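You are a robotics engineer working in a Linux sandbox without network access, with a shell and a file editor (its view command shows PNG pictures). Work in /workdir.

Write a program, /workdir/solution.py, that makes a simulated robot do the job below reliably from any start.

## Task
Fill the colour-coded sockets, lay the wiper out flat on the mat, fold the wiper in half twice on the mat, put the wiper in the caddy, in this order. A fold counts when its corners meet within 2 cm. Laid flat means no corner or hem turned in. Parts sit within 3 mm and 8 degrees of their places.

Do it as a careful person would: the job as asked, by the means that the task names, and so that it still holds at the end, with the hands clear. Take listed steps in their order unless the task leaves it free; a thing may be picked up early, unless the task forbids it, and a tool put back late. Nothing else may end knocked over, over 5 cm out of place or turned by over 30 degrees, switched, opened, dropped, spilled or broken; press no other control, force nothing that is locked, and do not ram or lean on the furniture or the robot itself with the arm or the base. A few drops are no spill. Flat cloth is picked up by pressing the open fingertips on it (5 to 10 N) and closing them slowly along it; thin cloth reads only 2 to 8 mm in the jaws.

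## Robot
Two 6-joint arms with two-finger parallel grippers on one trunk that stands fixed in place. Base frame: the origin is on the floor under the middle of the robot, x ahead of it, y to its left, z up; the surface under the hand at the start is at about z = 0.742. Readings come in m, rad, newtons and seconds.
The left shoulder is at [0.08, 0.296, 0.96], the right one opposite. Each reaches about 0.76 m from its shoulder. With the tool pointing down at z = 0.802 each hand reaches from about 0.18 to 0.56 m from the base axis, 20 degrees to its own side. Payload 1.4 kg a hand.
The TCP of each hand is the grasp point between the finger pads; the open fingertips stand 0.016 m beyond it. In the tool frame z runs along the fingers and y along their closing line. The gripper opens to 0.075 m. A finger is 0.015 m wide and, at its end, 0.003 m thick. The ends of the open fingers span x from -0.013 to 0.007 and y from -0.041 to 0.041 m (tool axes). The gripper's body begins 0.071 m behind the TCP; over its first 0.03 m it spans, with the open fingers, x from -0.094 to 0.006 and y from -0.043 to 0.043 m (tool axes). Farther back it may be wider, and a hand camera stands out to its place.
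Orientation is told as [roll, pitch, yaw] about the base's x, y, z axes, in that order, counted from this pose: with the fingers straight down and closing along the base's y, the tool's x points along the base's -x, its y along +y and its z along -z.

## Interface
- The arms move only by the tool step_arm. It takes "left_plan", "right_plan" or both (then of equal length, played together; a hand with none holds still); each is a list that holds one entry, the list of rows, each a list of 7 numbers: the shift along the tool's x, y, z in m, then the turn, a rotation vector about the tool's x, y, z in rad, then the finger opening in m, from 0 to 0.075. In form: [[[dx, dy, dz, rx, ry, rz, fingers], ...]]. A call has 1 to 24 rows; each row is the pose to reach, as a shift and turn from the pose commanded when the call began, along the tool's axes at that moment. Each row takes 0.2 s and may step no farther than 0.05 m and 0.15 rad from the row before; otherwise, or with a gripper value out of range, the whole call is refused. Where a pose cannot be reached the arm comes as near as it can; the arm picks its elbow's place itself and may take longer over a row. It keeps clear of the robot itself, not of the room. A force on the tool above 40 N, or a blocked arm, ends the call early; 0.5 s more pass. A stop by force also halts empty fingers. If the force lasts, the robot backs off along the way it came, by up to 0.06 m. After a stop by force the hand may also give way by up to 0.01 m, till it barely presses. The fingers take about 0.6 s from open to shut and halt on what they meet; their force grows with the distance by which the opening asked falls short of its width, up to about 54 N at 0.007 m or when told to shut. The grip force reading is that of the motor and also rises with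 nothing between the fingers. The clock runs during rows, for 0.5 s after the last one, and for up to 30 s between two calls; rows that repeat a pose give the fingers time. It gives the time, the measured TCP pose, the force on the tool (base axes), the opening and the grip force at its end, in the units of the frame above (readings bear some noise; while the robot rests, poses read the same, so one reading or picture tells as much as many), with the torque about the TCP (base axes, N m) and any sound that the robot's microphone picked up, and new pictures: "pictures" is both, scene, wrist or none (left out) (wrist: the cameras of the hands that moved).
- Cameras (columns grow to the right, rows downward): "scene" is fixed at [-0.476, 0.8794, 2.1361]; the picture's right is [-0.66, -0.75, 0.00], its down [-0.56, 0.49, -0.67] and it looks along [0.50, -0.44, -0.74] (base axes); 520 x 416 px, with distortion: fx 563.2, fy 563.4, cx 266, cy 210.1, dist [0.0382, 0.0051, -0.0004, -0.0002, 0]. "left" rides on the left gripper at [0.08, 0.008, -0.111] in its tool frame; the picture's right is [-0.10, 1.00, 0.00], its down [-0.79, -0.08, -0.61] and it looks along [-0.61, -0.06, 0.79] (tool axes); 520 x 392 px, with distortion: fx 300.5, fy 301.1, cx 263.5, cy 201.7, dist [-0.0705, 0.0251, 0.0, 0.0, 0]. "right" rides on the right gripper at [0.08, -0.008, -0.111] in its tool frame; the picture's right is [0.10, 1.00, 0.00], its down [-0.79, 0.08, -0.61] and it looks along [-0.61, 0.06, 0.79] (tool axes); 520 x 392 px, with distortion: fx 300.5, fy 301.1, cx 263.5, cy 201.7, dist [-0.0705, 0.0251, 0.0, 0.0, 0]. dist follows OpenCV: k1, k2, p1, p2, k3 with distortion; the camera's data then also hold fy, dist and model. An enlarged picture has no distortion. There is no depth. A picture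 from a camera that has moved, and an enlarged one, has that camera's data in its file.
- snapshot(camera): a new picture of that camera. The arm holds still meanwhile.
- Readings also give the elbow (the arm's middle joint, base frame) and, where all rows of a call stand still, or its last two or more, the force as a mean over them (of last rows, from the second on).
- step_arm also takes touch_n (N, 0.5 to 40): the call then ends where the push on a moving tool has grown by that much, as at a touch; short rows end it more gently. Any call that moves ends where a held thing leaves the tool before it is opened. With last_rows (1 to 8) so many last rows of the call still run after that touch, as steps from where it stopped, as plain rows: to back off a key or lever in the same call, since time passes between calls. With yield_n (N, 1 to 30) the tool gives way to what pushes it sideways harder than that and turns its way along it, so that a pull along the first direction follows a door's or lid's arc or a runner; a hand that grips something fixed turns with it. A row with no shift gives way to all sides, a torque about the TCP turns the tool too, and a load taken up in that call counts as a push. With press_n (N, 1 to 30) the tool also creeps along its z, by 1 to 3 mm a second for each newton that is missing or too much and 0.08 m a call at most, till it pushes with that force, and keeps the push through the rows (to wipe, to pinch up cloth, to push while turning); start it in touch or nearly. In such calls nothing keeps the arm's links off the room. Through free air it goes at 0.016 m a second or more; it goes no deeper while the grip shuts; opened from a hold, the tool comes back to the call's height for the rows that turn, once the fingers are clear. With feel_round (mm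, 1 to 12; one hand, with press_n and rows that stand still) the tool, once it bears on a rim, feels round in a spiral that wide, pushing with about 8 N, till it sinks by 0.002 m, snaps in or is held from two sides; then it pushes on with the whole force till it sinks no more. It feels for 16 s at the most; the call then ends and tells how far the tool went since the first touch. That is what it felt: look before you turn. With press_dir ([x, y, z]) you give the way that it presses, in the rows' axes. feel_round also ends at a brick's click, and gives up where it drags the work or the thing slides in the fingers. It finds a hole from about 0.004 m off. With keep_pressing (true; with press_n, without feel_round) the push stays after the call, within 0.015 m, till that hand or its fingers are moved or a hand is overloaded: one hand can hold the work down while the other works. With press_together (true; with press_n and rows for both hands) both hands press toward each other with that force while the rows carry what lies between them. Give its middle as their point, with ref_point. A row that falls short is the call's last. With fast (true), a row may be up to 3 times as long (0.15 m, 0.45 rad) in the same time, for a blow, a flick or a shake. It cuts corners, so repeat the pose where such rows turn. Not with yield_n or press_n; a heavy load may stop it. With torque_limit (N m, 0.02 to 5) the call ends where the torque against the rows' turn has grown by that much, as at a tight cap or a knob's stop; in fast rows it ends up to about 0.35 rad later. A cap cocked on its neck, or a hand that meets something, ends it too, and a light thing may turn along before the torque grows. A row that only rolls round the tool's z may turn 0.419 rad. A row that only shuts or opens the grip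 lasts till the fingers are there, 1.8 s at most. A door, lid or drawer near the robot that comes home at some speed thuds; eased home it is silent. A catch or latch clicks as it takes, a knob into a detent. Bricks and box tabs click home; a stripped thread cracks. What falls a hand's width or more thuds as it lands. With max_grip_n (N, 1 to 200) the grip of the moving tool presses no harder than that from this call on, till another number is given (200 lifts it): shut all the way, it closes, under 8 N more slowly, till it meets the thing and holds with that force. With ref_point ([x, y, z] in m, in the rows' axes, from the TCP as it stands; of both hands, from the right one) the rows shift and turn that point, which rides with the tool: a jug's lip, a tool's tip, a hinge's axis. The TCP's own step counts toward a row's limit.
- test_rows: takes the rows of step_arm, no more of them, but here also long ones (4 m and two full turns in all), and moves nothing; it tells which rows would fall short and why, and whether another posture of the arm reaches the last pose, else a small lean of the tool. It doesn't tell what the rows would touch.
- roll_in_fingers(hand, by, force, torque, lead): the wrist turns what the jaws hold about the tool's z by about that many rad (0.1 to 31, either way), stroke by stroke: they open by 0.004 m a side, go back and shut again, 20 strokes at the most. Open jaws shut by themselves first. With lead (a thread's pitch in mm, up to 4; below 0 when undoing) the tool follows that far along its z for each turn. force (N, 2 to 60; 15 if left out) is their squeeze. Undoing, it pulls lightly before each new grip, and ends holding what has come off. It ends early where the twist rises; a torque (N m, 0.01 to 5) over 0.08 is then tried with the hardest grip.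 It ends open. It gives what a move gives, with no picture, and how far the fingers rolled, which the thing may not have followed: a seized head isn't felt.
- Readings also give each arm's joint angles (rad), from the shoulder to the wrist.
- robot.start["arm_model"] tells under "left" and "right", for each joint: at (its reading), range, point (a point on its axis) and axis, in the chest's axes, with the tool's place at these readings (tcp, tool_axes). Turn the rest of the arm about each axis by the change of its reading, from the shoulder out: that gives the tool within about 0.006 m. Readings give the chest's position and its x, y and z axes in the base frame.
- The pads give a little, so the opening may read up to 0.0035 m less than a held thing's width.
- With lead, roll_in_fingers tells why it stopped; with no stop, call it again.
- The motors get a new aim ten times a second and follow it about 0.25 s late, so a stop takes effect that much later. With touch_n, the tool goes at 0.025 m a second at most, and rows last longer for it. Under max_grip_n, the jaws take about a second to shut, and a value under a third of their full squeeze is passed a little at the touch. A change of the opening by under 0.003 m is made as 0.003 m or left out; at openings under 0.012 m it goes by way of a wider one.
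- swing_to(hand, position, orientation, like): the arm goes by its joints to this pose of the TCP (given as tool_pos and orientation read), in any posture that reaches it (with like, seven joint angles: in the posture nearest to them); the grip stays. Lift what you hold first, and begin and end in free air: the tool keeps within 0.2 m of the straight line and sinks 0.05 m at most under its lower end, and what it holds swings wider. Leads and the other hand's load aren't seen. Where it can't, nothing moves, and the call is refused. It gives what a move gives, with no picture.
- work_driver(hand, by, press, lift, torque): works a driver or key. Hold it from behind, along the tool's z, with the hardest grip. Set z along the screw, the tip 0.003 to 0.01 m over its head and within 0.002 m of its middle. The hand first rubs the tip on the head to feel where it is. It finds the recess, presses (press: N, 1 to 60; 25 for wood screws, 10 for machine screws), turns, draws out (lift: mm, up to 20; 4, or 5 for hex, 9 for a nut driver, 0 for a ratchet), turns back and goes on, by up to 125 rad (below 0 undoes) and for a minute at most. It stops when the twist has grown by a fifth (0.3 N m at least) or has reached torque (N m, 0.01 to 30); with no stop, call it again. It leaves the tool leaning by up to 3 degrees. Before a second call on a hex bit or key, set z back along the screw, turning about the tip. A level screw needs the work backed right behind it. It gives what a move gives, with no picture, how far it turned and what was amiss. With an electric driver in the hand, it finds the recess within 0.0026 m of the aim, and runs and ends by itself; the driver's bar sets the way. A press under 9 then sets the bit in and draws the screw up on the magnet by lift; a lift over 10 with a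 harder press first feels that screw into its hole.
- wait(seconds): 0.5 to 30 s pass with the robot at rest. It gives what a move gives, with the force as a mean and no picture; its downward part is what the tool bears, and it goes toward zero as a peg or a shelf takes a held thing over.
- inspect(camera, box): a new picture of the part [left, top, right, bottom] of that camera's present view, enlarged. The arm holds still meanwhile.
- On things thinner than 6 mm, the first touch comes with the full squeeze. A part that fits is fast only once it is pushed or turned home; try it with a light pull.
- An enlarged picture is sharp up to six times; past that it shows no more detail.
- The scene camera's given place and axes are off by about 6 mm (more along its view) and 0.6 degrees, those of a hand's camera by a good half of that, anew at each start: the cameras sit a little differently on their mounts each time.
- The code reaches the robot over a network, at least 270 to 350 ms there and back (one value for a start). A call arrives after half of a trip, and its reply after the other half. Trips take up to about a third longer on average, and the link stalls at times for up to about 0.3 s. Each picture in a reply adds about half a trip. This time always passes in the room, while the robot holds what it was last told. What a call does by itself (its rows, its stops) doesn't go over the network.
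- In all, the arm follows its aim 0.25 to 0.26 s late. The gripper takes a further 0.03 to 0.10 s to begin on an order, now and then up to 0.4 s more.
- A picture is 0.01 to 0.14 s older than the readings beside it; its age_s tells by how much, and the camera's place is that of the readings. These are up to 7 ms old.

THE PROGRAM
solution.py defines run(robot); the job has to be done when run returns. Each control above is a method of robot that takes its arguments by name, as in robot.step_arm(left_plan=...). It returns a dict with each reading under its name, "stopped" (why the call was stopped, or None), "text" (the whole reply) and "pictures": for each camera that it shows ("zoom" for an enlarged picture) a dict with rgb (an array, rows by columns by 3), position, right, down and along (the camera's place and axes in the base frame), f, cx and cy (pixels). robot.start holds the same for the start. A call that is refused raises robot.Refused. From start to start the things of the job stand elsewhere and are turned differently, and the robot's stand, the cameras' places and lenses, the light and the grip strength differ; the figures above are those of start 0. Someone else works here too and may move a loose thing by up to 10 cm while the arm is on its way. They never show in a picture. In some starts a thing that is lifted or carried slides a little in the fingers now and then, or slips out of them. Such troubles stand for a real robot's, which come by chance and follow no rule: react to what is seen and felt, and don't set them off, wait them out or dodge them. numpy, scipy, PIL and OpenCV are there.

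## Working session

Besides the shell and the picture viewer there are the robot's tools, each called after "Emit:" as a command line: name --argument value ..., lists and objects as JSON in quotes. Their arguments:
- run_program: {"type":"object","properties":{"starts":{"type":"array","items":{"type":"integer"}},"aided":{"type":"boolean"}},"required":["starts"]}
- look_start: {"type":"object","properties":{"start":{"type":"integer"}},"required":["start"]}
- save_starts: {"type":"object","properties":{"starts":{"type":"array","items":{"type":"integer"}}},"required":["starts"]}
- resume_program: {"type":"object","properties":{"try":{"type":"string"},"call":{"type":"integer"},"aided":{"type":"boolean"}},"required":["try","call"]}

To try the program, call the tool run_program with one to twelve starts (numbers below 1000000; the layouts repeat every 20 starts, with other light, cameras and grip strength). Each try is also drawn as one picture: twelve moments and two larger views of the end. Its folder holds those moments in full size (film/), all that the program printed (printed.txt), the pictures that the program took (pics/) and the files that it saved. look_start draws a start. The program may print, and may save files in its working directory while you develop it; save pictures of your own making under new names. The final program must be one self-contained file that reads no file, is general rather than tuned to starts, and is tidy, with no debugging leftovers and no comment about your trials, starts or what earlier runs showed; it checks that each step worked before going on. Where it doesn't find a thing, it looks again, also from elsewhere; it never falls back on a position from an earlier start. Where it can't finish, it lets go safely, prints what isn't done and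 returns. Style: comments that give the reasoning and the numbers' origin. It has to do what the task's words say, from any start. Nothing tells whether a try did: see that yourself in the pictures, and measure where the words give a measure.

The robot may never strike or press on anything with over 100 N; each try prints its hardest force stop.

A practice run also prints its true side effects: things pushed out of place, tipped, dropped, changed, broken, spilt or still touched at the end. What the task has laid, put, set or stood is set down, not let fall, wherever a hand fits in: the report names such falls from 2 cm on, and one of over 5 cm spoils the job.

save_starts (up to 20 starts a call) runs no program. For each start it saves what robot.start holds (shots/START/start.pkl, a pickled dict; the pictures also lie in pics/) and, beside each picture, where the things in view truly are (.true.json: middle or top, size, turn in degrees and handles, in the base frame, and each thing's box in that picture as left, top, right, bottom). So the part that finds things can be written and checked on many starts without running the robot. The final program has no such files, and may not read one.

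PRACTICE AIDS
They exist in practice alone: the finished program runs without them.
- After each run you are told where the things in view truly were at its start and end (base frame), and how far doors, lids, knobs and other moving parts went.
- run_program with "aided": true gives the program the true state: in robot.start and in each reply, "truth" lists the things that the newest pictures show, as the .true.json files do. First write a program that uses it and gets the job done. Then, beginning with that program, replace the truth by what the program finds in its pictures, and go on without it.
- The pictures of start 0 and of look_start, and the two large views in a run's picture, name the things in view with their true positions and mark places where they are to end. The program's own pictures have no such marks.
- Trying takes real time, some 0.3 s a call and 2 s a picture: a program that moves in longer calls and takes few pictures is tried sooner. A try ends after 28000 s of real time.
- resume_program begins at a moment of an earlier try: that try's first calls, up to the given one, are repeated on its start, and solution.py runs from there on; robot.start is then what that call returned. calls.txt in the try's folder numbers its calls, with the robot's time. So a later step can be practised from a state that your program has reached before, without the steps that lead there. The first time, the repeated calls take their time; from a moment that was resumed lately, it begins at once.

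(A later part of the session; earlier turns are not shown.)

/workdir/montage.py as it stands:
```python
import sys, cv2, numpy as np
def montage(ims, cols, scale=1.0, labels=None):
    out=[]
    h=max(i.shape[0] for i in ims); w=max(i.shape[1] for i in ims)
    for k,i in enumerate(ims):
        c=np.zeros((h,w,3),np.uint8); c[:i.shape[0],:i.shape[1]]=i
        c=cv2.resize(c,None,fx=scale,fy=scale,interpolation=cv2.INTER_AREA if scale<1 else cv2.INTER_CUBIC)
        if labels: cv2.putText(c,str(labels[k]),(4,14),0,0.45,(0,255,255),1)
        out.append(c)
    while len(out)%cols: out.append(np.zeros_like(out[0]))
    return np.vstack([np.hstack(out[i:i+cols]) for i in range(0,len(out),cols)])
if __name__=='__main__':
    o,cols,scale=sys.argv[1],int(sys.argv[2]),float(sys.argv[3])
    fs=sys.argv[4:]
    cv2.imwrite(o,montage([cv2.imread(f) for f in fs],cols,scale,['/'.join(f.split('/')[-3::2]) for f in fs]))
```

```bash
cd /workdir && sed -n 236,305p src/65_folding.py; cat src/10_geometry.py
```

```text
        elif onto.max() < -0.06 or end * angle < 0.05 or end * (outline.centre[0] - x) > 0.04:
            slanted(0.15, x, max, -0.025)
        else:
            self.lift_corner(outline, end, 0.07 - onto.max())
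        return False

    def stretch(self, outline):
        """Draws a pleat out of the unfolded wiper, by one end of the side that has lost most length."""
        arm, ends, options = self.rig.right, np.roll(outline.corners, -1, 0), []
        lost = WIPER[[1, 0, 1, 0]] - dist(outline.corners, ends)
        a, b = outline.corners[lost.argmax()], ends[lost.argmax()]
        for end, way in ((a, unit(a - b)), (b, unit(b - a))):
            spots = end + 0.03 * across(unit(b - a)) + np.linspace(-0.04, lost.max() - 0.02, 7)[:, None] * way
            yaws, tilt = self.tilt_for(arm, spots, np.zeros(len(spots)))
            inside = (MAT_HALF - np.abs(spots - self.rig.mat)).min(1)
            options.append((min((inside * np.sign(inside[0])).min(), 0.04) - 0.1 * tilt, spots, yaws, tilt))
        self.drag(arm, outline, *max(options, key=lambda option: option[0])[1:], 0.016)

    def lift_corner(self, outline, end, by):
        """Pinches up the near (-1) or far (1) left corner, and lays it down again farther to the left."""
        arm, left, yaw = self.rig.right, outline.left, angle_of(outline.ahead)
        corner, inset = outline.corners[3 * (end > 0)], 0.022 * end * outline.ahead + 0.027 * left
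        swing = 2.5 * end * by      # rad a metre: see tow
        R = tool(yaw, max(arm.least_tilt([at(corner - inset + [0, k * by], MAT_Z + z) for z in (0, 0.06)], yaw + k * swing)
                          for k in (0, 1)))
        camera, = self.hover({arm: (corner - inset, R)}, 0.04, outline)
        xy = corner_seen(camera, corner, unit(inset)) - inset
        self.pinch({arm: (xy, R)}, 0.04, 7, lambda arm: arm.width > TWO_LAYERS, -0.02 * left)
        start = xy - 0.02 * left
        goal, R_goal = start + [0, by], turn(swing * UP) @ R
        rows = polyline([(*start, 0.004, 0), (*start, 0.024, 0), (*(goal - [0, 0.01]), 0.024, swing), (*goal, 0.014, swing),
                         (*goal, 0.004, swing)], [0.01, 0.01, 0.008, 0.1])
        self.go({arm: [(at(row, MAT_Z + row[2]), turn(row[3] * UP) @ R, 0) for row in rows]})
        # Opening under pressure, the outer finger draws the pleat out again; the hand moves on to take up slack.
        rows = polyline([(0, 0), (0, 5), (0.04, 5), (0.04, 0)], [0.004, 1.5])
        self.go({arm: [(touching(goal + gap / 2 * (turned(left, swing) + [0, 0.7]), R_goal), R_goal, gap, force)
                       for gap, force in rows]})
        self.rise(arm)
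        self.place, self.ahead = outline.centre + [swing / 8, by / 2], turned(outline.ahead, swing)

    # -- Step 3: the folds

    def lean_for(self, spots, ahead, height):
        return max(arm.least_lean([at(xy, MAT_Z + height)], lambda lean: facing_in(ahead, arm.side, lean))
                   for arm, xy in spots.items())

    def fold_first(self, outline):
        """Lifts the wiper by the middles of its long hems, so that the halves hang together, and lays it down."""
        rig, ahead = self.rig, outline.ahead
        # The near half goes underneath and loses 2 to 8 mm on the way, most on the left; the holds make up for it.
        spots = {rig.left: outline.corners[[0, 3]].mean(0) - 0.025 * outline.left + 0.0035 * ahead,
                 rig.right: outline.corners[[1, 2]].mean(0) + 0.025 * outline.left + 0.001 * ahead}
        top = max(self.near_edge + 0.22 - outline.centre[0], 0.01)
        lean = self.lean_for({arm: xy + top * ahead for arm, xy in spots.items()}, ahead, 0.18)
        holds = {arm: (xy, facing_in(ahead, arm.side)) for arm, xy in spots.items()}
        self.hover(holds, 0.04, outline)
        self.pinch(holds, 0.04, 7, self.even_pleat)
        # The halves hang 14 to 17 cm long.  Their hems are first brushed along the mat until they trail, and
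        # then kept taut on the way down; set down slack, the lower hem would be rolled under.
        way = [(0, 0.18), (0, 0.17), (0.07, 0.137), (0.12, 0.1), (0.165, 0.052), (0.19, 0.015), (0.21, 0.006)]
        rows = polyline([(0, 0.005, 0)] + [(top - back, height, lean * (1 - back / 0.21)) for back, height in way],
                        [0.011, 0.011, 0.1])
        self.go({arm: [(at(xy + shift * ahead, MAT_Z + height), facing_in(ahead, arm.side, lean), 0)
                       for shift, height, lean in rows] for arm, xy in spots.items()})
        self.check_hold(spots)
        rig.grip({arm: 0.04 for arm in spots}, rows=4)
        self.rise(*spots)
        self.place = outline.centre + (top - 0.135) * ahead

    def turn_strip(self, outline):
import copy
from contextlib import suppress

import cv2
import numpy as np
from scipy import ndimage
from scipy.optimize import least_squares
from scipy.spatial.transform import Rotation

# ---------------------------------------------------------------------------------------------
# Geometry and cameras
# ---------------------------------------------------------------------------------------------

MAT_Z = 0.742                       # the work surface, as given
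TABLE_Z = MAT_Z - 0.002             # the mat is 2 mm thick
OPEN = 0.075                        # the widest opening of the fingers
TIP = np.array([0.0, 0.0, 0.016])   # the fingertips in the tool frame; all poses below are theirs
DOWN = np.diag([-1.0, 1.0, -1.0])   # the tool's axes at roll = pitch = yaw = 0
UP = np.array([0.0, 0.0, 1.0])


class Unfinished(Exception):
    """A step can't be done; the text says why."""


def turn(rotvec):
    return Rotation.from_rotvec(rotvec).as_matrix()


def rotvec(matrix):
    return Rotation.from_matrix(matrix).as_rotvec()


def unit(v):
    v = np.asarray(v, float)
    return v / np.linalg.norm(v, axis=-1, keepdims=True)


def dist(a, b):
    return np.linalg.norm(np.asarray(a, float) - b, axis=-1)


def wrap(value, period=2 * np.pi):
    return (value + period / 2) % period - period / 2


def heading(angle):
    return np.array([np.cos(angle), np.sin(angle)])


def angle_of(v):
    return float(np.arctan2(v[1], v[0]))


def across(v):
    """The plane vector a quarter turn to the left of v."""
    return np.stack([-v[..., 1], v[..., 0]], -1)


def turned(v, angle):
    """Plane vectors turned to the left by angles."""
    return np.cos(angle)[..., None] * v + np.sin(angle)[..., None] * across(v)


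def at(xy, z):
    """Plane points with a height added."""
    xy = np.asarray(xy, float)[..., :2]
    return np.concatenate([xy, np.broadcast_to(z, xy.shape[:-1])[..., None]], -1)


def orthonormal(matrix):
    u, _, vt = np.linalg.svd(matrix)
    return u @ vt


def tool(yaw, tilt=0.0, roll=0.0):
    """Tool axes for a hand that faces `yaw`, its fingers leaning that way by `tilt`."""
    return Rotation.from_euler("ZYX", [yaw, -tilt, roll]).as_matrix() @ DOWN


def between(a, b, share):
    """The pose (place, axes) that share of the way from pose a to pose b."""
    return a[0] + share * (b[0] - a[0]), a[1] @ turn(share * rotvec(a[1].T @ b[1]))


def glide(poses, pace):
    """Poses that lead through the given ones, in steps of at most `pace` m."""
    return [between(a, b, share) for a, b in zip(poses, poses[1:])
            for share in np.linspace(0, 1, int(dist(a[0], b[0]) / pace) + 2)[1:]]


class Camera:
    """A picture together with the pose and lens that took it."""

    def __init__(self, picture):
        self.rgb = picture["rgb"]
        self.p = np.array(picture["position"], float)
        self.R = orthonormal(np.stack([picture["right"], picture["down"], picture["along"]], 1))
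        self.f = picture["f"]
        self.K = np.array([[self.f, 0, picture["cx"]], [0, picture.get("fy", self.f), picture["cy"]], [0, 0, 1.0]])
        self.lens = np.array(picture.get("dist", np.zeros(5)), float)
        self.clear = np.ones(self.rgb.shape[:2], bool)      # the pixels that the robot doesn't hide

    def placed(self, p, R):
        other = copy.copy(self)
        other.p, other.R = p, R
        return other

    def nudged(self, step):
        """Shifted by step[:3] and turned by step[3:] about its own place, in base axes."""
        return self.placed(self.p + step[:3], turn(step[3:6]) @ self.R)

    def pixel(self, points):
        q = (np.asarray(points, float) - self.p) @ self.R
        depth = np.maximum(q[..., 2], 1e-4)
        x, y = q[..., 0] / depth, q[..., 1] / depth
        r2 = np.minimum(x * x + y * y, 3.0)     # the lens polynomial means nothing far outside
        k1, k2, p1, p2, k3 = self.lens
        gain = 1 + r2 * (k1 + r2 * (k2 + r2 * k3))
        xd = x * gain + 2 * p1 * x * y + p2 * (r2 + 2 * x * x)
        yd = y * gain + p1 * (r2 + 2 * y * y) + 2 * p2 * x * y
        return np.stack([self.K[0, 0] * xd + self.K[0, 2], self.K[1, 1] * yd + self.K[1, 2]], -1)

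    def ray(self, pixels):
        pixels = np.asarray(pixels, float)
        flat = cv2.undistortPoints(pixels.reshape(-1, 1, 2), self.K, self.lens).reshape(pixels.shape)
        return at(flat, 1.0) @ self.R.T

    def on_plane(self, pixels, z):
        d = self.ray(pixels)
        return (self.p + d * ((z - self.p[2]) / np.minimum(d[..., 2], -1e-3))[..., None])[..., :2]

    def inside(self, pixels, margin=2):
        height, width = self.rgb.shape[:2]
        return ((pixels >= margin) & (pixels <= [width - 1 - margin, height - 1 - margin])).all(-1)

    def sample(self, image, points):
        """Values of an image of this camera where the points appear (0 outside it)."""
        return sample(image, self.pixel(points))


def sample(image, pixels):
    pixels = np.clip(pixels, -10, 1e4)
    rows = [pixels[..., 1], pixels[..., 0]]
    image = np.asarray(image, np.float32)
    if image.ndim == 2:
        return ndimage.map_coordinates(image, rows, order=1)
    return np.stack([ndimage.map_coordinates(image[..., c], rows, order=1) for c in range(image.shape[2])], -1)


def smooth(image, sigma):
    return cv2.GaussianBlur(np.asarray(image, np.float32), (0, 0), sigma)


def disc(radius):
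    return cv2.getStructuringElement(cv2.MORPH_ELLIPSE, (2 * radius + 1, 2 * radius + 1))


def opened(mask, radius):
    return cv2.morphologyEx(mask.astype(np.uint8), cv2.MORPH_OPEN, disc(radius)) > 0


def grown(mask, radius):
    return cv2.dilate(mask.astype(np.uint8), disc(radius)) > 0


def plane_grid(centre, half, step):
    """Plane points round a centre; the first index runs along x, the second along y."""
    axes = [c + np.arange(-h, h + step / 2, step) for c, h in zip(centre, np.broadcast_to(half, 2))]
    return np.stack(np.meshgrid(*axes, indexing="ij"), -1)
```

```bash
cd /workdir && cat src/20_arm.py dev.py
```

```text
# ---------------------------------------------------------------------------------------------
# The arms: joint model, calibration and motion
# ---------------------------------------------------------------------------------------------

JOINTS = [0, 1, 3, 4, 5, 6]     # of the seven angles read, the third belongs to no joint
DEG = np.pi / 180

# What is unknown of an arm, as (typical value, spread); both come from fitting this model to
# pictures of the mat's grid.  The wrist's zero points are by far the largest part.
ERRORS = np.array(
    [(0, s * DEG) for s in (0.7, 0.7, 0.7, 4, 2, 3)]                    # 0-5   joint zeros
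    + [(0, s) for s in (0.02, 0.015, 0.004)]                            # 6-8   place of the arm's foot
    + [(0, 0.4 * DEG), (-0.9 * DEG, 0.3 * DEG)]                         # 9-10  lean of that foot
    + [(0, s) for s in (0.003, 0.003, 0.005)]                           # 11-13 camera on its mount
    + [(0, 0.3 * DEG)] * 3                                              # 14-16 turn of that camera
    + [(0.33 * DEG, 0.15 * DEG)] * 2                                    # 17-18 wrist sag per N m
    + [(0.16 * DEG, 0.06 * DEG)])                                       # 19    half the gears' play
STIFFNESS = np.array([80, 80, 80, 12, 12, 12])   # N m per rad, from pressing on the mat
# The open fingers' corners that the camera sees outermost: the opening and one finger's thickness apart.
APEXES = np.array([[0.0065, -0.039, -0.0012], [0.0065, 0.039, -0.0012]])
# Hulls of a shut finger and of the gripper's body, from the fingertips, as the hand's camera shows them.
FINGER = np.array([(x, y, z) for z, far, thick in ((0.001, -0.004, 0.004), (-0.08, -0.068, 0.028))
                   for x in (0.0075, far) for y in (-0.001, thick)])
PALM = np.array([(x, y, z) for x, z, half in ((0.01, -0.073, 0.068), (-0.06, -0.065, 0.068), (-0.06, -0.125, 0.07),
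                                              (0.01, -0.11, 0.05)) for y in (-half, half)])
DECK = 0.16, 0.865      # the front and the top of the robot's own deck, as the hands' cameras show them


def hand_room(p, R, opening, points):
    """How far a hand at this pose, with its camera, stays from the nearest of the points."""
    x, y, z = ((np.reshape(points, (-1, 3)) - p) @ R).T
    y, up = np.abs(y), np.maximum(-z, 0)

    def outside(*gaps):
        return np.linalg.norm([np.maximum(np.maximum(low, high), 0) for low, high in gaps], axis=0)

    # A finger is a wedge: going up, it gains 0.7 mm in breadth and 0.32 mm in thickness per mm.
    finger = outside((-0.013 - 0.7 * up - x, x - 0.008), (opening / 2 - y, y - opening / 2 - 0.003 - 0.32 * up),
                     (z, up - 0.09))
    body = outside((-0.094 - x, x - 0.01), (y - 0.07, 0), (0.072 - up, 0))
    camera = outside((-x, x - 0.1), (y - 0.025, 0), (0.12 - up, 0))
    return np.min([finger, body, camera], initial=1.0)


class Arm:
    """Turns what one arm reads into where its hand truly is, and back."""

    def __init__(self, start, name):
        self.name = name
        self.side = 1 if name == "left" else -1
        model = start["arm_model"][name]
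        origin, axes = np.array(start["chest position"]), np.array(start["chest axes"]).T
        self.home = np.array(model["at"])[JOINTS]
        self.limits = np.array(model["range"])[JOINTS]
        self.pivots = origin + np.array(model["point"])[JOINTS] @ axes.T
        self.axes = unit(np.array(model["axis"])[JOINTS] @ axes.T)
        self.home_R = orthonormal(axes @ np.array(model["tool_axes"]).T)
        self.home_p = origin + axes @ model["tcp"] + self.home_R @ TIP
        self.foot = self.pivots[0, :2]

        self.errors = ERRORS[:, 0].copy()
        self.sightings = []         # (joint angles, their last directions, camera as read, camera as seen)
        self.apex_rays = None       # directions of the open fingertips in the camera's frame
        self.casts = []             # the colour cast of each picture that has shown the table
        self.q = self.home
        self.way = np.zeros(6)
        self.read(start)
        self.command = self.read_p, self.read_R
        self.anchored = False       # whether the command is known exactly
        self.gap = OPEN
        camera = Camera(start["pictures"][name])
        self.lens = camera
        self.mount_p = self.read_R.T @ (camera.p - self.read_p)
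        self.mount_R = self.read_R.T @ camera.R

    def read(self, reply):
        def value(key):
            return np.array(reply[f"{self.name}_{key}"], float)

        q = value("joint angles")[JOINTS]
        self.way = np.clip(self.way + (q - self.q) / 0.003, -1, 1)     # the play is crossed in about 0.006 rad
        self.stretched = min(self.q[2], q[2]) < 0.75
        self.q = q
        self.read_R = Rotation.from_euler("xyz", value("orientation")).as_matrix() @ DOWN
        self.read_p = value("tool_pos") + self.read_R @ TIP
        self.force = value("ft_force")
        self.width = float(value("finger_gap"))

    def chain(self, q):
        """Fingertip pose, joint axes and joint points at the angles q (which may be stacked)."""
        R, t = np.eye(3), np.zeros(3)
        axes, pivots = [], []
        for j in range(6):
            axes.append(np.broadcast_to(R @ self.axes[j], q.shape[:-1] + (3,)))
            pivots.append(np.broadcast_to(R @ self.pivots[j] + t, q.shape[:-1] + (3,)))
            R = R @ turn((q[..., j, None] - self.home[j]) * self.axes[j])
            t = pivots[-1] - R @ self.pivots[j]
        return R @ self.home_p + t, R @ self.home_R, np.stack(axes, -2), np.stack(pivots, -2)

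    def correct(self, p, R, q, way=0.0, errors=None):
        """The true fingertip pose for a pose read at the angles q."""
        e = self.errors if errors is None else errors
        p0, R0, axes, pivots = self.chain(q)
        # The hand's weight (about 0.7 kg, 0.1 m behind the tips, and two 0.4 kg motors) bends the
        # wrist and, where it outweighs friction, settles which side of its play a joint rests on.
        arm = 0.7 * ((p0 + R0 @ [-0.04, 0, -0.106])[..., None, :] - pivots)
        arm[..., 3, :] += 0.4 * (pivots[..., 4, :] + pivots[..., 5, :] - 2 * pivots[..., 3, :])
        arm[..., 4, :] += 0.4 * (pivots[..., 5, :] - pivots[..., 4, :])
        load = (np.cross(arm, -9.81 * UP) * axes).sum(-1) * [1, 0, 0, 1, 1, 1]
        play = e[19] * np.tanh((load - 0.05 * way) / 0.04) * [1, 0, 0, 1, 1, 1]
        p1, R1, _, _ = self.chain(q + e[:6] + load * [0, 0, 0, e[17], e[18], 0] + play)
        lean = turn([e[9], e[10], 0])
        change = lean @ R1 @ np.swapaxes(R0, -1, -2)
        p1 = self.pivots[0] + (p1 - self.pivots[0]) @ lean.T + e[6:9]
        return p1 + (change @ (p - p0)[..., None])[..., 0], change @ R

    @property
    def pose(self):
        return self.correct(self.read_p, self.read_R, self.q, self.way)

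    def mount(self, errors=None):
        """The camera's true place and axes in the fingertips' frame."""
        e = self.errors if errors is None else errors
        return self.mount_p + e[11:14], turn(e[14:17]) @ self.mount_R

    def camera_at(self, p, R, camera=None):
        """This hand's camera with the fingertips truly at the given pose."""
        mount_p, mount_R = self.mount()
        return (camera or self.lens).placed(p + R @ mount_p, R @ mount_R)

    def pose_of(self, camera):
        """The fingertip pose that goes with a true pose of this hand's camera."""
        mount_p, mount_R = self.mount()
        R = camera.R @ mount_R.T
        return camera.p - R @ mount_p, R

    def true_camera(self, picture):
        camera = Camera(picture)
        cast = colour_cast(camera.rgb)
        if cast is not None:
            self.casts.append(cast)
        camera.rgb = without_cast(camera.rgb, np.median(self.casts or [[0, 0]], 0))
        R = camera.R @ self.mount_R.T
        p = camera.p - R @ self.mount_p
        true = self.camera_at(*self.correct(p, R, self.q, self.way), camera)
        true.reading = self.q, self.way, p, R
        true.clear = self.unhidden(camera, self.width)
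        if true.p[0] < DECK[0] + 0.02:      # from here the deck may be in the way
            size = camera.rgb.shape[1::-1]
            pixels = plane_grid(np.divide(size, 2), np.divide(size, 2), 4).transpose(1, 0, 2)
            past_deck = (true.on_plane(pixels, DECK[1])[..., 0] > DECK[0] + 0.003).astype(np.uint8)
            true.clear &= cv2.resize(past_deck, size) > 0
        return true

    def unhidden(self, camera, opening):
        """The pixels of this hand's camera that its own gripper leaves free."""
        view = self.camera_at(np.zeros(3), np.eye(3), camera)
        hidden = np.zeros(camera.rgb.shape[:2], np.uint8)
        for corners in (FINGER + [0, opening / 2, 0], (FINGER + [0, opening / 2, 0]) * [1, -1, 1], PALM):
            cv2.fillConvexPoly(hidden, cv2.convexHull(np.round(view.pixel(corners)).astype(np.int32)), 1)
        return hidden == 0

    def learn(self, seen):
        """Refits the errors with one more picture whose true pose is known."""
        self.sightings.append((*seen.reading, seen.p, seen.R))
        self.refit()

    def refit(self):
        q, way, p, R, seen_p, seen_R = map(np.array, zip(*self.sightings))

        def misfit(scaled, trust):
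            e = ERRORS[:, 0] + scaled * ERRORS[:, 1]
            true_p, true_R = self.correct(p, R, q, way, e)
            mount_p, mount_R = self.mount(e)
            # A grid picture gives the camera's pose to about 0.5 mm and 0.1 degrees.
            each = np.hstack([(true_p + true_R @ mount_p - seen_p) / 0.0005,
                              rotvec(true_R @ mount_R @ np.swapaxes(seen_R, 1, 2)) / (0.1 * DEG)])
            rest = [scaled]
            if self.apex_rays is not None:
                rays = self.apex_rays @ mount_R.T
                rays = rays / rays[:, 2:]
                apex = mount_p + rays.mean(0) * np.ptp(APEXES[:, 1]) / np.ptp(rays[:, 1])
                rest.append((apex - APEXES.mean(0)) / [0.0005, 0.0004, 0.0008])
            return np.concatenate([(each * trust[:, None]).ravel(), *rest])

        scaled, trust = (self.errors - ERRORS[:, 0]) / ERRORS[:, 1], np.ones(len(q))
        for _ in range(3):      # pictures that disagree with the others count for less each round
            scaled = least_squares(misfit, scaled, args=(trust,), max_nfev=4).x
            each = misfit(scaled, np.ones(len(q)))[:6 * len(q)].reshape(-1, 6)
            trust = 1 / np.sqrt(1 + (each ** 2).mean(1) / 4)
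        self.errors = ERRORS[:, 0] + scaled * ERRORS[:, 1]

    def solve(self, p, R, q=None):
        """Joint angles, as read, that truly put the fingertips at the pose; None if out of reach."""
        q = self.q if q is None else q
        for _ in range(25):
            p0, R0, axes, pivots = self.chain(q)
            p1, R1 = self.correct(p0, R0, q)
            miss = np.r_[p - p1, 0.2 * rotvec(R @ R1.T)]        # 0.2 m: about the hand's length
            if np.linalg.norm(miss) < 1e-4:
                return q
            jacobian = np.vstack([np.cross(axes, p0 - pivots).T, 0.2 * axes.T])
            step = np.linalg.solve(jacobian.T @ jacobian + 1e-5 * np.eye(6), jacobian.T @ miss)
            moved = np.clip(q + step * min(1, 0.5 / np.abs(step).max()), *self.limits.T)
            moved[2] = max(moved[2], 0.3)       # the elbow is straight at about 0.24 rad; stay above it
            if np.abs(moved - q).max() < 1e-5:
                break
            q = moved
        return None

    def strain(self, q, force):
        """By how much the soft joints must be commanded past q to press straight down with a force."""
        p, _, axes, pivots = self.chain(q)
        return -force * np.cross(axes, p - pivots)[:, 2] / STIFFNESS

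    def ease(self, p, R):
        """How far (rad) the pose keeps every joint from its end and the elbow from straight."""
        q = self.solve(p, R, self.home)
        if q is None:
            return -1.0
        return min((q - self.limits[:, 0]).min(), (self.limits[:, 1] - q).min(), (q[2] - 0.45) / 2)

    def least_lean(self, points, axes, least=0.0):
        """The smallest lean for which the hand, turned to axes(lean), reaches all the points; else 0.7."""
        for lean in np.arange(least, 0.66, 0.075):
            if all(self.ease(p, axes(lean)) > 0.03 for p in points):
                return lean
        return 0.7

    def least_tilt(self, points, yaw, least=0.0, roll=0.0):
        return self.least_lean(points, lambda tilt: tool(yaw, tilt, roll), least)

    def outward(self, point):
        """The direction in which the arm points when it reaches for a point."""
        return angle_of(np.asarray(point)[:2] - self.foot)


class Rig:
    """Both arms and the robot's calls, in true coordinates."""

    def __init__(self, robot):
        self.robot = robot
        self.left, self.right = self.arms = Arm(robot.start, "left"), Arm(robot.start, "right")
        self.scene = Camera(robot.start["pictures"]["scene"])
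        self.mat = None             # the mat's middle, once it is found

    def step(self, rows, **options):
        """One call of step_arm; `rows` maps each arm that moves to its rows."""
        plans = {f"{arm.name}_plan": [[[float(v) for v in row] for row in plan]] for arm, plan in rows.items()}
        try:
            reply = self.robot.step_arm(**plans, pictures="none", **options)
        except self.robot.Refused as refusal:
            raise Unfinished(f"a move was refused: {refusal}") from None
        for arm in self.arms:
            arm.read(reply)
        for arm, plan in rows.items():
            arm.gap = float(plan[-1][6])
        return reply

    def follow(self, paths, **options):
        """Runs each arm through its list of (place, axes, opening), all lists equally long.

        A fourth entry, if there is one, is a force (N) with which the tips are to press down there.
        Returns why the robot stopped early, or None.
        """
        aims = {}
        for arm, path in paths.items():
            q, aims[arm] = arm.q, []
            for p, R, gap, *press in path:
                q = arm.solve(p, R, q)
                if q is None:
                    raise Unfinished(f"the {arm.name} hand can't reach {np.round(p, 3)}")
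                p, R = arm.chain(q + arm.strain(q, sum(press)))[:2]
                aims[arm].append((p - R @ TIP, R, gap))
        rows = {arm: [(arm.command[0] - arm.command[1] @ TIP, arm.command[1], arm.gap)] for arm in aims}
        for i in range(len(path)):      # rows longer than the robot takes (0.05 m, 0.15 rad) are split
            pairs = {arm: (rows[arm][-1], aims[arm][i]) for arm in aims}
            count = int(max(max(dist(a[0], b[0]) / 0.048, np.linalg.norm(rotvec(a[1].T @ b[1])) / 0.145)
                            for a, b in pairs.values())) + 1
            for arm, (a, b) in pairs.items():
                rows[arm] += [(*between(a, b, (k + 1) / count), b[2]) for k in range(count)]
        for first in range(0, len(rows[arm]) - 1, 24):
            plans = {}
            for arm, plan in rows.items():
                p0, R0, _ = plan[first]
                plans[arm] = [[*(R0.T @ (p - p0)), *rotvec(R0.T @ R), gap] for p, R, gap in plan[first + 1:first + 25]]
            reply = self.step(plans, **options)
            stopped = reply["stopped"] or ("a row fell short" if "short" in reply["text"] else None)
            for arm, plan in rows.items():
                p, R, _ = plan[:first + 25][-1]
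                arm.command = p + R @ TIP, R
            if stopped:
                # After a stop the robot takes the places reached as its command, for both arms.
                for arm in self.arms if reply["stopped"] else rows:
                    arm.command, arm.anchored = (arm.read_p, arm.read_R), False
                return stopped
        return None

    def line(self, goals, pace=0.04, hold=0):
        """Straight paths from the commanded poses to the goals, in rows of at most `pace` m."""
        starts, count = {}, 1
        for arm, (p, R, _) in goals.items():
            q = arm.solve(*arm.correct(*arm.command, arm.q))
            starts[arm] = p0, R0 = arm.correct(*arm.command, arm.q if q is None else q)
            count = max(count, dist(p, p0) / pace, np.linalg.norm(rotvec(R0.T @ R)) / min(0.12, 6 * pace))
        shares = np.r_[np.linspace(0, 1, int(np.ceil(count)) + 1)[1:], np.ones(hold)]
        paths = {}
        for arm, (p, R, gap) in goals.items():
            paths[arm] = [(*between(starts[arm], (p, R), s), arm.gap if gap is None else gap) for s in shares]
        return paths

    def move(self, goals, pace=0.04, hold=0, **options):
        """Moves arms straight to their (place, axes, opening); an opening of None stays."""
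        return self.follow(self.line(goals, pace, hold), **options)

    def fly(self, goals, pace=0.04, hold=0, **options):
        """A move that ends in free air, and must not be stopped."""
        stopped = self.move(goals, pace, hold, **options)
        if stopped:
            raise Unfinished(f"a move was cut short: {stopped}")
        for arm, (p, _, _) in goals.items():
            if not arm.anchored and p[2] > MAT_Z + 0.07:
                self.anchor(arm)

    def withdraw(self, arms, height, pace=0.04):
        """Raises hands to a height.  Where that is out of reach, they come more upright, or else draw in."""
        goals = {}
        for arm in arms:
            p, R = arm.pose
            for share, back in [(share, 0) for share in (0, 0.3, 0.6, 1)] + [(0, 0.015 * k) for k in range(1, 10)]:
                goals[arm] = (at(p[:2] - back * heading(arm.outward(p)), max(p[2], height)),
                              turn(share * np.cross(UP, R[:, 2])) @ R, None)
                if arm.ease(*goals[arm][:2]) > 0.01:
                    break
        self.fly(goals, pace)

    def anchor(self, arm):
        """Rows count from the last command, which a stop leaves uncertain; a swing names it outright."""
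        p, R = arm.command
        try:
            reply = self.robot.swing_to(hand=arm.name, position=(p - R @ TIP).tolist(), like=np.insert(arm.q, 2, 0).tolist(),
                                        orientation=Rotation.from_matrix(R @ DOWN).as_euler("xyz").tolist())
        except self.robot.Refused:
            return
        arm.read(reply)
        arm.anchored = True

    def allows(self, arm, poses):
        """Whether the robot would take a hand through these poses; it keeps it clear of its own body."""
        (p0, R0), q, rows = arm.command, arm.q, []
        for p, R in poses:
            q = arm.solve(p, R, q)
            if q is None:
                return False
            p, R = arm.chain(q)[:2]
            rows.append([float(v) for v in (*(R0.T @ (p - R @ TIP - p0 + R0 @ TIP)), *rotvec(R0.T @ R), arm.gap)])
        return "short" not in self.robot.test_rows(**{f"{arm.name}_plan": [rows]})["text"]

    def grip(self, openings, rows=3, **options):
        """Sets the fingers without moving the arms."""
        return self.step({arm: [[0] * 6 + [gap]] * rows for arm, gap in openings.items()}, **options)

    def look(self, arm, box=None):
        """A picture from a hand, enlarged to `box` if given, with the camera's true pose."""
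        if arm.stretched:       # a move to or from a nearly straight elbow leaves the wrist swinging for a second
            arm.read(self.robot.wait(seconds=1.2))
        if box is None:
            return arm.true_camera(self.robot.snapshot(camera=arm.name)["pictures"][arm.name])
        return arm.true_camera(self.robot.inspect(camera=arm.name, box=[int(v) for v in box])["pictures"]["zoom"])


# ======================= DEV =======================
import pickle, time as _time, traceback, glob, os
np.set_printoptions(linewidth=200, suppress=True, precision=4)
class Tap:
    def __init__(s, robot): s._r=robot; s.start=robot.start; s.Refused=robot.Refused; s.log=[('start',{},robot.start)]; s.truth={}; s._t(robot.start); s.base=0
    def _t(s,o):
        for t in o.get('truth',[]) or []: s.truth[t['name']+('_top' if 'top' in t else '')]=t
    def __getattr__(s,n):
        def f(**k):
            o=getattr(s._r,n)(**k); s.log.append((n,k,o)); s._t(o); return o
        return f
def _key(o): return np.r_[o['time_s']*0.01,o['left_joint angles'],o['right_joint angles']]
def checkpoint(rig,tag):
    r=rig.robot; o=r.wait(seconds=0.5); rig.robot=None
    n=r.base+len(r.log)-1
    blob=pickle.dumps((rig,r.start,r.truth,n,tag)); rig.robot=r
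    f='/workdir/tmp/states/%d_%d'%(_time.time()*1000,os.getpid())
    open(f+'.pkl','wb').write(blob); np.save(f+'.npy',_key(o)); open('trace.txt','a').write(f'CP {tag} {n}\n')
def _rebind():
    import sys,types
    m=sys.modules.get(Rig.__module__)
    if m is None or getattr(m,'Rig',None) is not Rig:
        m=types.ModuleType(Rig.__module__); m.__dict__.update(globals()); sys.modules[Rig.__module__]=m
def begin(tap):
    _rebind()
    if tap.start['time_s']<0.01:
        rig=Rig(tap); rig.tag='start'; return rig
    k=_key(tap.start); fs=sorted(glob.glob('/workdir/tmp/states/*.npy'))[::-1]
    d=[np.abs(np.load(f)-k).max() for f in fs]; f=fs[int(np.argmin(d))]
    now=tap.start; exact=min(d)<0.002
    if not exact:
        sp=tap._r.snapshot(camera='scene')['pictures']['scene']['position']
        for f in fs:
            rig,start,truth,n,tag=pickle.load(open(f[:-4]+'.pkl','rb'))
            if dist(rig.scene.p,sp)<1e-3: break
        else: raise SystemExit('no state')
        print('loose state',tag)
    rig,start,truth,n,tag=pickle.load(open(f[:-4]+'.pkl','rb'))
    tap.start=start; tap.truth={**truth,**tap.truth}; tap.base=n; rig.robot=tap; rig.tag=tag if exact else 'loose'
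    for a in rig.arms:
        a.read(now); a.anchored=exact
        if not exact: a.command=a.read_p,a.read_R; a.gap=a.width
    return rig
def variant():
    n=int(open('/workdir/tmp/variant').read()); open('/workdir/tmp/variant','w').write(str(n+1)); print('variant',n); return n
def offset(rig): return rig.mat-np.array(rig.robot.truth['mat_top']['top'][:2])
def peek(rig,c=None,half=0.3):
    c=at(rig.mat+[-0.05,0],0.75) if c is None else c; p=rig.scene; u,v=p.pixel(c); w=p.f*half/((c-p.p)@p.R[:,2])
    rig.robot.inspect(camera='scene',box=[int(max(u-w,0)),int(max(v-0.8*w,0)),int(min(u+w,520)),int(min(v+0.8*w,416))])
    t=rig.robot.truth.get('wiper')
    if t: return np.array(t['own_corners'])[:,:2]+offset(rig)
def tell(rig,tag,c=None,half=0.3):
    W=peek(rig,c,half); t=rig.robot.truth['wiper']; z=np.array(t['own_corners'])[:,2]-MAT_Z
    print(tag,np.round(np.c_[W,z]*1000).astype(int).tolist(),'top',round((t['top_z']-MAT_Z)*1000),t['lies_open'],'sides',np.round(dist(W,np.roll(W,1,0))*1000).astype(int),'gaps',[round(a.width*1000,1) for a in rig.arms])
    return W
_CAMS=[]; _look=Rig.look
def _spy(rig,arm,box=None):
    c=_look(rig,arm,box); r=rig.robot
    _CAMS.append(dict(cam=dict(c.__dict__),arm=arm.name,pose=arm.pose,width=arm.width,mount=arm.mount(),mat=rig.mat,truth=dict(r.truth),n=r.base+len(r.log)-1,note=getattr(rig,'note',''),zoom=box is not None)); return c
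Rig.look=_spy
def run(robot):
    tap=Tap(robot)
    try: experiment(tap)
    except Exception: traceback.print_exc(limit=-3)
    finally: pickle.dump([(n,k,{a:b for a,b in o.items() if a!='pictures'}) for n,k,o in tap.log],open('log.pkl','wb')); pickle.dump(_CAMS,open('cams.pkl','wb'))
```

```bash
cd /workdir && ls runs | tail -30; cat t44.py; for s in 27 42 54 38 24 53 28; do echo == $s; grep -B3 -A5 scooped runs/164_start$s/trace.txt | cut -c1-200; done
```

```text
157_start58
158_start58
159_start22
160_start20
160_start21
160_start24
160_start25
160_start28
160_start29
160_start30
160_start31
160_start32
160_start35
160_start37
160_start38
161_start28
162_start28
163_start28
164_start24
164_start27
164_start28
164_start31
164_start38
164_start42
164_start43
164_start46
164_start53
164_start54
164_start56
164_start59
from off import *
S=states(600)
for d in sorted(sum([glob.glob(f'runs/{r}*') for r in sys.argv[1:]],[])):
    CC=cams(d)
    C=[c for c in CC if not c.d['zoom'] and c.d['arm']=='left' and .025<c.d['width']<.031 and .79<c.d['pose'][0][2]<.81 and abs(c.d['pose'][1][2,1])>.5]
    if not C: continue
    rig=[s for s in S if abs(s[0].mat-C[0].d['mat']).max()<1e-6][-1][0]; L=pickle.load(open(d+'/log.pkl','rb')); a=rig.left
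    base=CC[-1].d['n']-max(i for i,l in enumerate(L) if l[0] in('snapshot','inspect') and l[1]['camera']!='scene')
    T=[(int(l.split()[0]),np.array(eval([x for x in l.split() if x.startswith('[[')][0]),float)) for l in open(d+'/trace.txt') if 'CP' not in l]
    for c in C[:2]:
        n=c.d['n']; s=''
        for k in range(n-3,n+6):
            o=L[k-base][2]
            if 'left_tool_pos' not in o: continue
            a.read(o); p,R=a.pose
            if k>n and L[k-base][0]=='step_arm' and k<n+5:
                t=p+a.width/2*R[:,1]; s+=' | y%.0f z%.1f w%.1f f%s'%(t[1]*1e3,(t[2]-MAT_Z)*1e3,a.width*1e3,np.round(a.force[1:]).astype(int))
        W0=[W for m,W in T if m<n][-1]; W1=[W for m,W in T if m>n][0]
        print(d[5:],n,'x%.3f'%p[0],s,'roll%.2f'%np.arcsin(R[2,1]),'tilt%.3f'%R[2,0],'moved',(W1-W0)[[1,0],1],'e',np.round(np.degrees(a.errors[3:6]),1))
== 27
392 seen t640 [[560,-187,13],[564,-177,1],[567,-178,2],[564,-189,12]] top18 w44.9,74.6 | size[170 141] flaw6 [6 4 4 3] err[ 4 12 12  1] uns0 folds2
CP wiper 406
411 seen t666 [[605,-211,13],[609,-201,1],[612,-202,2],[610,-213,12]] top18 w74.9,74.6 | size[169 141] flaw6 [4 4 4 4] err[ 6 14 13  2] uns0 folds2
424 scooped t699 [[608,-213,12],[611,-203,1],[614,-204,3],[612,-215,12]] top28 w1.9,11.5
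CP wiper 430
435 seen t719 [[609,146,12],[604,123,3],[606,122,5],[598,118,14]] top24 w74.9,11.5 | size[169 143] flaw6 [3 3 4 5] err[30  6  6  6] uns0 folds2
== 42
317 seen t513 [[607,-42,13],[610,-36,1],[613,-36,2],[611,-44,14]] top19 w44.4,74.7 | size[169 141] flaw7 [6 4 6 3] err[ 6 11 11  3] uns0 folds2
CP wiper 331
336 seen t540 [[642,-84,14],[645,-78,1],[648,-78,2],[645,-86,14]] top19 w75.1,74.7 | size[170 141] flaw7 [5 5 7 1] err[ 6 11 11  3] uns0 folds2
349 scooped t574 [[642,-90,11],[643,-93,1],[646,-94,3],[642,-98,15]] top28 w3.3,11.8
CP wiper 355
361 seen t597 [[641,277,16],[638,259,3],[640,259,5],[636,261,18]] top26 w74.7,11.8 | size[169 139] flaw8 [2 5 6 0] err[25  8  7 10] uns0 folds2
== 54
384 seen t642 [[564,-73,10],[563,-63,1],[566,-64,2],[565,-77,11]] top18 w44.7,74.7 | size[170 143] flaw4 [4 4 4 4] err[ 5 15 14  1] uns0 folds2
CP wiper 398
403 seen t670 [[598,-89,10],[597,-80,1],[600,-81,2],[598,-94,11]] top18 w74.7,74.7 | size[170 143] flaw5 [5 4 5 3] err[ 7 16 15  2] uns0 folds2
416 scooped t704 [[597,-103,10],[596,-93,1],[599,-94,3],[596,-107,11]] top25 w2.1,11.4
CP wiper 422
427 seen t724 [[599,264,11],[587,238,3],[589,237,5],[579,229,16]] top26 w75.0,11.4 | size[173 148] flaw10 [2 2 7 5] err[43 16 15 13] uns0 folds2
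CP wiper 441
444 seen t748 [[608,278,10],[587,238,3],[589,237,5],[579,230,16]] top22 w75.0,11.4 | size[174 153] flaw15 [ 3  3  8 11] err[59 16 15 12] uns0 folds2
CP wiper 452
== 38
363 seen t605 [[653,-83,15],[657,-85,1],[659,-85,3],[653,-89,15]] top20 w45.4,74.9 | size[171 139] flaw5 [5 5 5 3] err[8 5 6 3] uns0 folds2
CP wiper 377
381 seen t632 [[674,-86,15],[677,-87,1],[680,-88,3],[674,-92,15]] top20 w74.9,74.9 | size[171 138] flaw5 [4 4 4 2] err[8 8 9 2] uns0 folds2
392 scooped t658 [[672,-87,16],[674,-94,1],[676,-95,3],[672,-92,16]] top26 w4.0,11.5
CP wiper 398
404 seen t682 [[680,273,18],[684,252,3],[687,252,5],[681,269,18]] top22 w74.9,11.5 | size[172 139] flaw8 [3 6 3 4] err[22  2  1 18] uns0 folds2
== 24
383 seen t609 [[598,-166,16],[596,-175,1],[598,-176,3],[599,-172,16]] top16 w45.3,75.0 | size[171 138] flaw5 [3 6 7 3] err[11  5  3  5] uns0 folds2
CP wiper 397
402 seen t636 [[638,-184,16],[635,-193,1],[637,-194,3],[639,-190,16]] top16 w75.0,75.0 | size[171 138] flaw5 [5 5 7 3] err[13  6  4  7] uns0 folds2
413 scooped t661 [[636,-191,16],[633,-199,1],[635,-200,3],[636,-196,16]] top19 w5.5,11.5
CP wiper 419
424 seen t682 [[633,161,18],[629,148,3],[630,148,5],[632,154,18]] top18 w75.0,11.5 | size[173 139] flaw4 [5 5 5 3] err[15 10  9 10] uns0 folds2
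== 53
446 seen t652 [[553,-170,11],[557,-167,1],[560,-168,3],[559,-172,11]] top19 w45.4,75.0 | size[170 141] flaw7 [5 4 3 2] err[5 6 6 2] uns0 folds2
CP wiper 460
466 seen t678 [[556,-191,11],[561,-188,1],[563,-189,3],[562,-193,11]] top19 w75.0,75.0 | size[170 142] flaw5 [6 6 3 3] err[5 5 5 2] uns0 folds2
479 scooped t709 [[555,-196,9],[558,-196,1],[560,-197,3],[559,-202,11]] top31 w3.2,12.2
CP wiper 485
492 seen t732 [[556,183,12],[559,173,3],[561,171,5],[558,171,15]] top26 w75.0,12.2 | size[167 138] flaw6 [2 5 4 3] err[17  7  6  5] uns0 folds2
== 28
392 seen t659 [[615,-175,12],[627,-166,1],[629,-167,3],[622,-178,8]] top19 w44.5,75.0 | size[171 139] flaw6 [6 5 4 3] err[ 9 13 13  1] uns0 folds2
CP wiper 406
410 seen t685 [[641,-193,12],[652,-185,1],[655,-186,3],[647,-197,8]] top19 w74.5,75.0 | size[170 140] flaw6 [5 4 5 4] err[10 14 14  3] uns0 folds2
421 scooped t711 [[639,-202,12],[650,-194,1],[652,-196,3],[644,-207,8]] top20 w6.5,12.4
CP wiper 427
432 seen t732 [[637,143,13],[641,137,3],[643,135,5],[634,129,14]] top23 w75.0,12.4 | size[169 141] flaw7 [4 6 2 3] err[17 12 11  5] uns0 folds2
```

```bash
cd /workdir && cat x7.py; cat t33.py; cat t43.py; nproc; free -g; python3 -c "import mujoco; print(mujoco.__version__)"
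```

```text
VERBOSE=0
def experiment(tap):
    rig=begin(tap); P.update(eval(open('/workdir/tmp/vars').read())[variant()]); rig.fold.doubts=0
    pa=Folding.put_away
    def once(self,o):
        pa(self,o); o=self.survey(); self.mark('seen',o); raise SystemExit('')
    Folding.put_away=once
    try: rig.fold.run()
    except (SystemExit,Unfinished) as e: print(e,*SUM)
from off import *
from montage import montage
C=[(r,c) for r in sys.argv[3:] for c in cams(r) if c.d['zoom']]
cv2.imwrite('tmp/a.png',montage([np.ascontiguousarray(c.rgb[...,::-1]) for r,c in C],int(sys.argv[1]),float(sys.argv[2]),[f"{r} {c.d['n']} w{c.d['width']*1e3:.1f}" for r,c in C]))
from off import *
from montage import montage
ims=[];lab=[]
for d in sorted(sum([glob.glob(f'runs/{r}*') for r in sys.argv[1:]],[])):
    C=[c for c in cams(d) if not c.d['zoom'] and c.d['arm']=='left' and .025<c.d['width']<.031 and .79<c.d['pose'][0][2]<.81 and abs(c.d['pose'][1][2,1])>.5]
    for c in C[:1]+C[1:][-1:]:
        ims.append(np.ascontiguousarray(c.rgb[20:290,80:440,::-1])); lab.append(d[5:]+' %d'%c.d['n'])
cv2.imwrite('tmp/a.png',montage(ims,4,0.85,lab))
2
               total        used        free      shared  buff/cache   available
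Mem:               3           0           3           0           0           3
Swap:              0           0           0
3.10.0
```

```bash
cd /workdir && ls -lt *.py | awk '{print $8,$9,$5}' | head -60 | tr '\n' ';'; ls tmp | head -80 | tr '\n' ' '; ls -d runs/* | sed 's/_start.*//' | uniq | wc -l; ls runs/164_start27
```

```text
08:52 solution.py 122483;08:52 lib.py 115008;08:52 c2.py 586;08:52 cdev.py 3153;08:52 e.py 9113;08:50 t47.py 1561;08:49 t46.py 1889;08:47 t45.py 679;08:17 t44.py 1293;08:17 t43.py 474;07:51 t42.py 925;07:50 t41.py 817;07:46 t40.py 543;07:21 t34.py 613;07:06 t39.py 736;06:47 t38.py 917;06:41 t37.py 1024;06:33 t36.py 872;05:59 x11.py 427;05:58 t35.py 1306;05:43 t32.py 1230;05:42 t33.py 290;05:30 x7.py 360;05:10 x10.py 489;04:48 t31.py 1065;04:20 x9.py 594;04:05 x8.py 85;03:38 t30.py 1095;03:37 t29.py 948;03:32 x5.py 2973;03:31 x6.py 516;03:11 x4.py 737;02:53 e3.py 8126;02:51 x3.py 312;02:49 e2.py 2087;02:43 t28.py 829;02:41 x2.py 719;02:39 t27.py 667;02:38 t26.py 905;02:36 x1.py 345;02:35 t25.py 1275;02:34 t24.py 652;02:34 t23.py 412;02:28 c4.py 639;02:28 e1.py 3774;02:26 t22.py 937;02:06 t21.py 743;01:46 c3.py 434;01:45 off.py 1989;01:45 t20.py 989;01:43 fem.py 2437;01:43 t18.py 730;01:43 t19.py 756;01:38 t17.py 448;01:24 dev.py 3736;01:11 e33.py 1141;01:06 e32.py 459;00:48 c1.py 1639;00:47 t16.py 492;00:43 e31.py 1247;a.png b.png cal.pkl lib_old.py plans.pkl plans2.pkl src_0900 states variant vars 163
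calls.txt
cams.pkl
film
film.png
log.pkl
pics
printed.txt
solution.py
trace.txt
```

```bash
cd /workdir && for f in x1.py x2.py x3.py x4.py x5.py x6.py x8.py x9.py x10.py; do echo "#### $f"; cat $f | cut -c1-220 | head -40; done
```

```text
#### x1.py
def experiment(tap):
    rig=begin(tap); r=rig.right
    for i in range(8):
        o=rig.robot.snapshot(camera='right'); pic=o['pictures']['right']; c=r.true_camera(pic); s=fit_grid(c,rig.mat)
        print(pic.get('age_s'),np.round(pic['position'],4),np.round(pic['along'],4),None if s is None else np.degrees(rotvec(s.R@c.R.T)@c.R).round(2))
#### x2.py
def experiment(tap):
    rig=begin(tap); r,l=rig.right,rig.left
    rig.fly({r:(np.array([0.36,-0.25,0.95]),tool(0.9,0.4),OPEN)})
    rig.fly({l:(np.array([0.42,0.1,0.85]),tool(0),0.01),r:(np.array([0.36,-0.12,0.93]),tool(1.57,0.75),OPEN)},hold=2)
    c=rig.look(r); p,R=l.pose; im=cv2.resize(c.rgb,None,fx=2,fy=2,interpolation=cv2.INTER_CUBIC)
    for x in np.arange(-0.1,0.141,0.02):
        for up in np.arange(0.06,0.221,0.02):
            q=c.pixel(p+R@[x,0,-up])*2+0.5; cv2.circle(im,(int(q[0]),int(q[1])),2 if abs(x)>1e-6 and abs(up-0.1)>1e-6 else 4,(255,0,255),-1)
    q=c.pixel(l.camera_at(p,R).p)*2; cv2.circle(im,(int(q[0]),int(q[1])),4,(0,255,0),-1)
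    cv2.imwrite('/workdir/tmp/a.png',im[::-1,::-1,::-1])
#### x3.py
def experiment(tap):
    rig=begin(tap); F=rig.fold
    def see():
        o=F.survey(); W=rep(rig,'seen',o); print((dist(W,np.roll(W,-1,0))*1e3).round().astype(int),np.round(np.r_[o.flaw()]*1e3)); return o
    o=see(); F.tow(o,o.centre+[-0.06,0.01],0); o=see(); F.lift_corner(o,o.corners[3],0.04,-0.008); see()
#### x4.py
def tipzoom(rig,arm,half=60):
    u,v=arm.camera_at(np.zeros(3),np.eye(3)).pixel(np.zeros(3)); return rig.look(arm,[u-half,v-0.85*half,u+half,v+0.65*half])
_pinch=Folding.pinch
def slowpinch(self, spots, opening, force, shift=(0, 0), least=0.0012):
    aims = self.press(spots, opening, force); arm=self.rig.left; R=spots[arm][1]
    tipzoom(self.rig,arm)
    for gap in np.linspace(opening,0,5)[1:]:
        self.rig.follow({arm:[(aims[arm]+at(shift,0)*(1-gap/opening),R,gap,force)]*2}); tipzoom(self.rig,arm); print(arm.pose[0],arm.width,rotvec(arm.pose[1]@DOWN))
    rep(self.rig,'end'); raise SystemExit('x')
def experiment(tap):
    rig=begin(tap); Folding.pinch=slowpinch
    try: rig.fold.run()
    except SystemExit: print(*SUM)
#### x5.py
def tipzoom(rig,arm,half=60):
    u,v=arm.camera_at(np.zeros(3),np.eye(3)).pixel(np.zeros(3)); return rig.look(arm,[u-half,v-0.85*half,u+half,v+0.65*half])
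V={}
def put_away(self, outline):
    rig, arm, caddy = self.rig, self.rig.left, self.kitting.caddy
    along, first, last = self.tray_plan()
    prof=[(g*1e-3,d*1e-3) for g,d in V['prof']]; F=V.get('F',2); roll=V['roll']; r2=V.get('r2',0); pin=prof[-1][1]
    left, yaw = outline.left, angle_of(outline.ahead)
    fold = outline.corners[[0, 3]].mean(0)
    first = arm.least_tilt([at(fold - 0.015 * left, MAT_Z + z) for z in (0, 0.06)], yaw, max(first,V.get('tilt',0)), roll)
    opening=prof[0][0]; R = tool(yaw, first, roll)
    self.clear_for(arm)
    camera, = self.hover({arm: (fold, tool(yaw,first))}, opening, outline)
    edge = edge_seen(camera, fold, left)
    def pose(gap,d): return touching(edge-d*left,R)-gap/2*R[:,1]+0.002*UP
    rig.fly({arm:(pose(*prof[0])+0.04*UP,R,opening)})
    rig.fly({arm:(pose(*prof[0])+0.012*UP,R,opening)},pace=0.015)
    lag=at(0.7*(pose(*prof[0])-arm.pose[0]),0)
    self.go({arm:[(pose(*prof[0])+lag,R,opening,F*k) for k in (0,0.5,1,1)]})
    if V.get('slow'):
        for gap,d in prof[:1]+polyline(prof,[0.007,0.008]):
            rig.follow({arm:[(pose(gap,d)+lag,R,gap,F)]*2}); tipzoom(rig,arm); print(round(gap*1e3),((arm.pose[0]-pose(gap,d))*1e3).round(1),round(arm.width*1e3,1),end='; ')
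    else:
        rows=prof[:1]+polyline(prof,[0.0045,0.004])+prof[-1:]*3
        st=rig.follow({arm:[(pose(gap,d)+lag,R,gap,F) for gap,d in rows]})
        if st: print(st)
    print('tilt',round(first,2),'w',round(arm.width*1e3,1),end=' ')
    tipzoom(rig,arm)
    if arm.width<0.0012: raise SystemExit('miss')
    start=edge-pin*left
    def clear(p, R, gap):
        while hand_room(p, R, gap, self.kitting.things()) < 0.008:
            p = p + 0.002 * UP
        return p, R, gap
    r=roll
    way = [(*start, MAT_Z + 0.008, yaw, first,r), (*(start + 0.015 * left), MAT_Z + 0.02, yaw, first,r)] + [
        (*caddy.place([along, aside]), z, caddy.yaw, tilt,r) for aside, z, tilt,r in (
            (-0.135, STRIP_Z + 0.014, first,r), (-0.05, STRIP_Z + 0.014, last,r2), (0.07 - pin, TRAY_Z + 0.01, last,r2))]
    self.go({arm: [clear(row[:3], tool(*row[3:]), 0) for row in polyline(way, [0.012, 0.012, 0.01, 0.05, 0.05,0.1])]})
    print('w',round(arm.width*1e3,1),end=' '); tipzoom(rig,arm)
#### x6.py
def experiment(tap):
    rig=begin(tap); f=rig.fold; o=f.survey(); arm=rig.right
    print(o.corners)
    # right hand looks along the fold from the near end
    c=o.corners[0]
    for back,z,tilt in ((0.02,0.012,0.95),):
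        R=tool(0.45,0.3); rig.fly({arm:(at(c-[0.04,0.02],0.86),R,OPEN)})
        R=tool(0.15,tilt); rig.fly({arm:(at(c-[back,0.003],MAT_Z+z),R,OPEN)},hold=2)
        cam=rig.look(arm); u,v=cam.pixel(at(c-[0,0.015],MAT_Z+0.005)); rig.look(arm,[u-75,v-70,u+75,v+40])
    rig.withdraw([arm],0.86)
#### x8.py
def experiment(tap):
    rig=begin(tap); K=Kitting(rig); K.run(); park(rig,rig.left)
#### x9.py
def experiment(tap):
    rig=begin(tap); rig.fold.doubts=0; V=eval(open('/workdir/tmp/vars').read())[variant()]
    go=Folding.go; st=[0]
    def go2(self,paths):
        arm=rig.left
        if not st[0] and arm in paths and len(paths[arm][0])==3 and len(paths[arm])>25:
            st[0]=1; rows=paths[arm]; k=[i for i,r in enumerate(rows) if rig.kit.caddy.local(r[0][:2])[1]>V][0]
            go(self,{arm:rows[:k]}); rig.grip({arm:.02}); raise Unfinished('let go')
        else: go(self,paths)
    Folding.go=go2
    try: rig.fold.run()
    except Unfinished as e: print(e)
    print(*SUM)
#### x10.py
VERBOSE=0
_adv=Folding.advance
def experiment(tap):
    rig=begin(tap); P.update(eval(open('/workdir/tmp/vars').read())[variant()])
    ff=Folding.fold_first; n=[0]
    def adv(self):
        if n[0]: checkpoint(rig,'wiper')
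        n[0]+=1; return _adv(self)
    def once(self,o):
        ff(self,o); o=self.survey(); self.mark('seen',o); raise SystemExit('')
    Folding.fold_first=once; Folding.advance=adv
    try: rig.fold.run()
    except (SystemExit,Unfinished) as e: print(e,*SUM)
```

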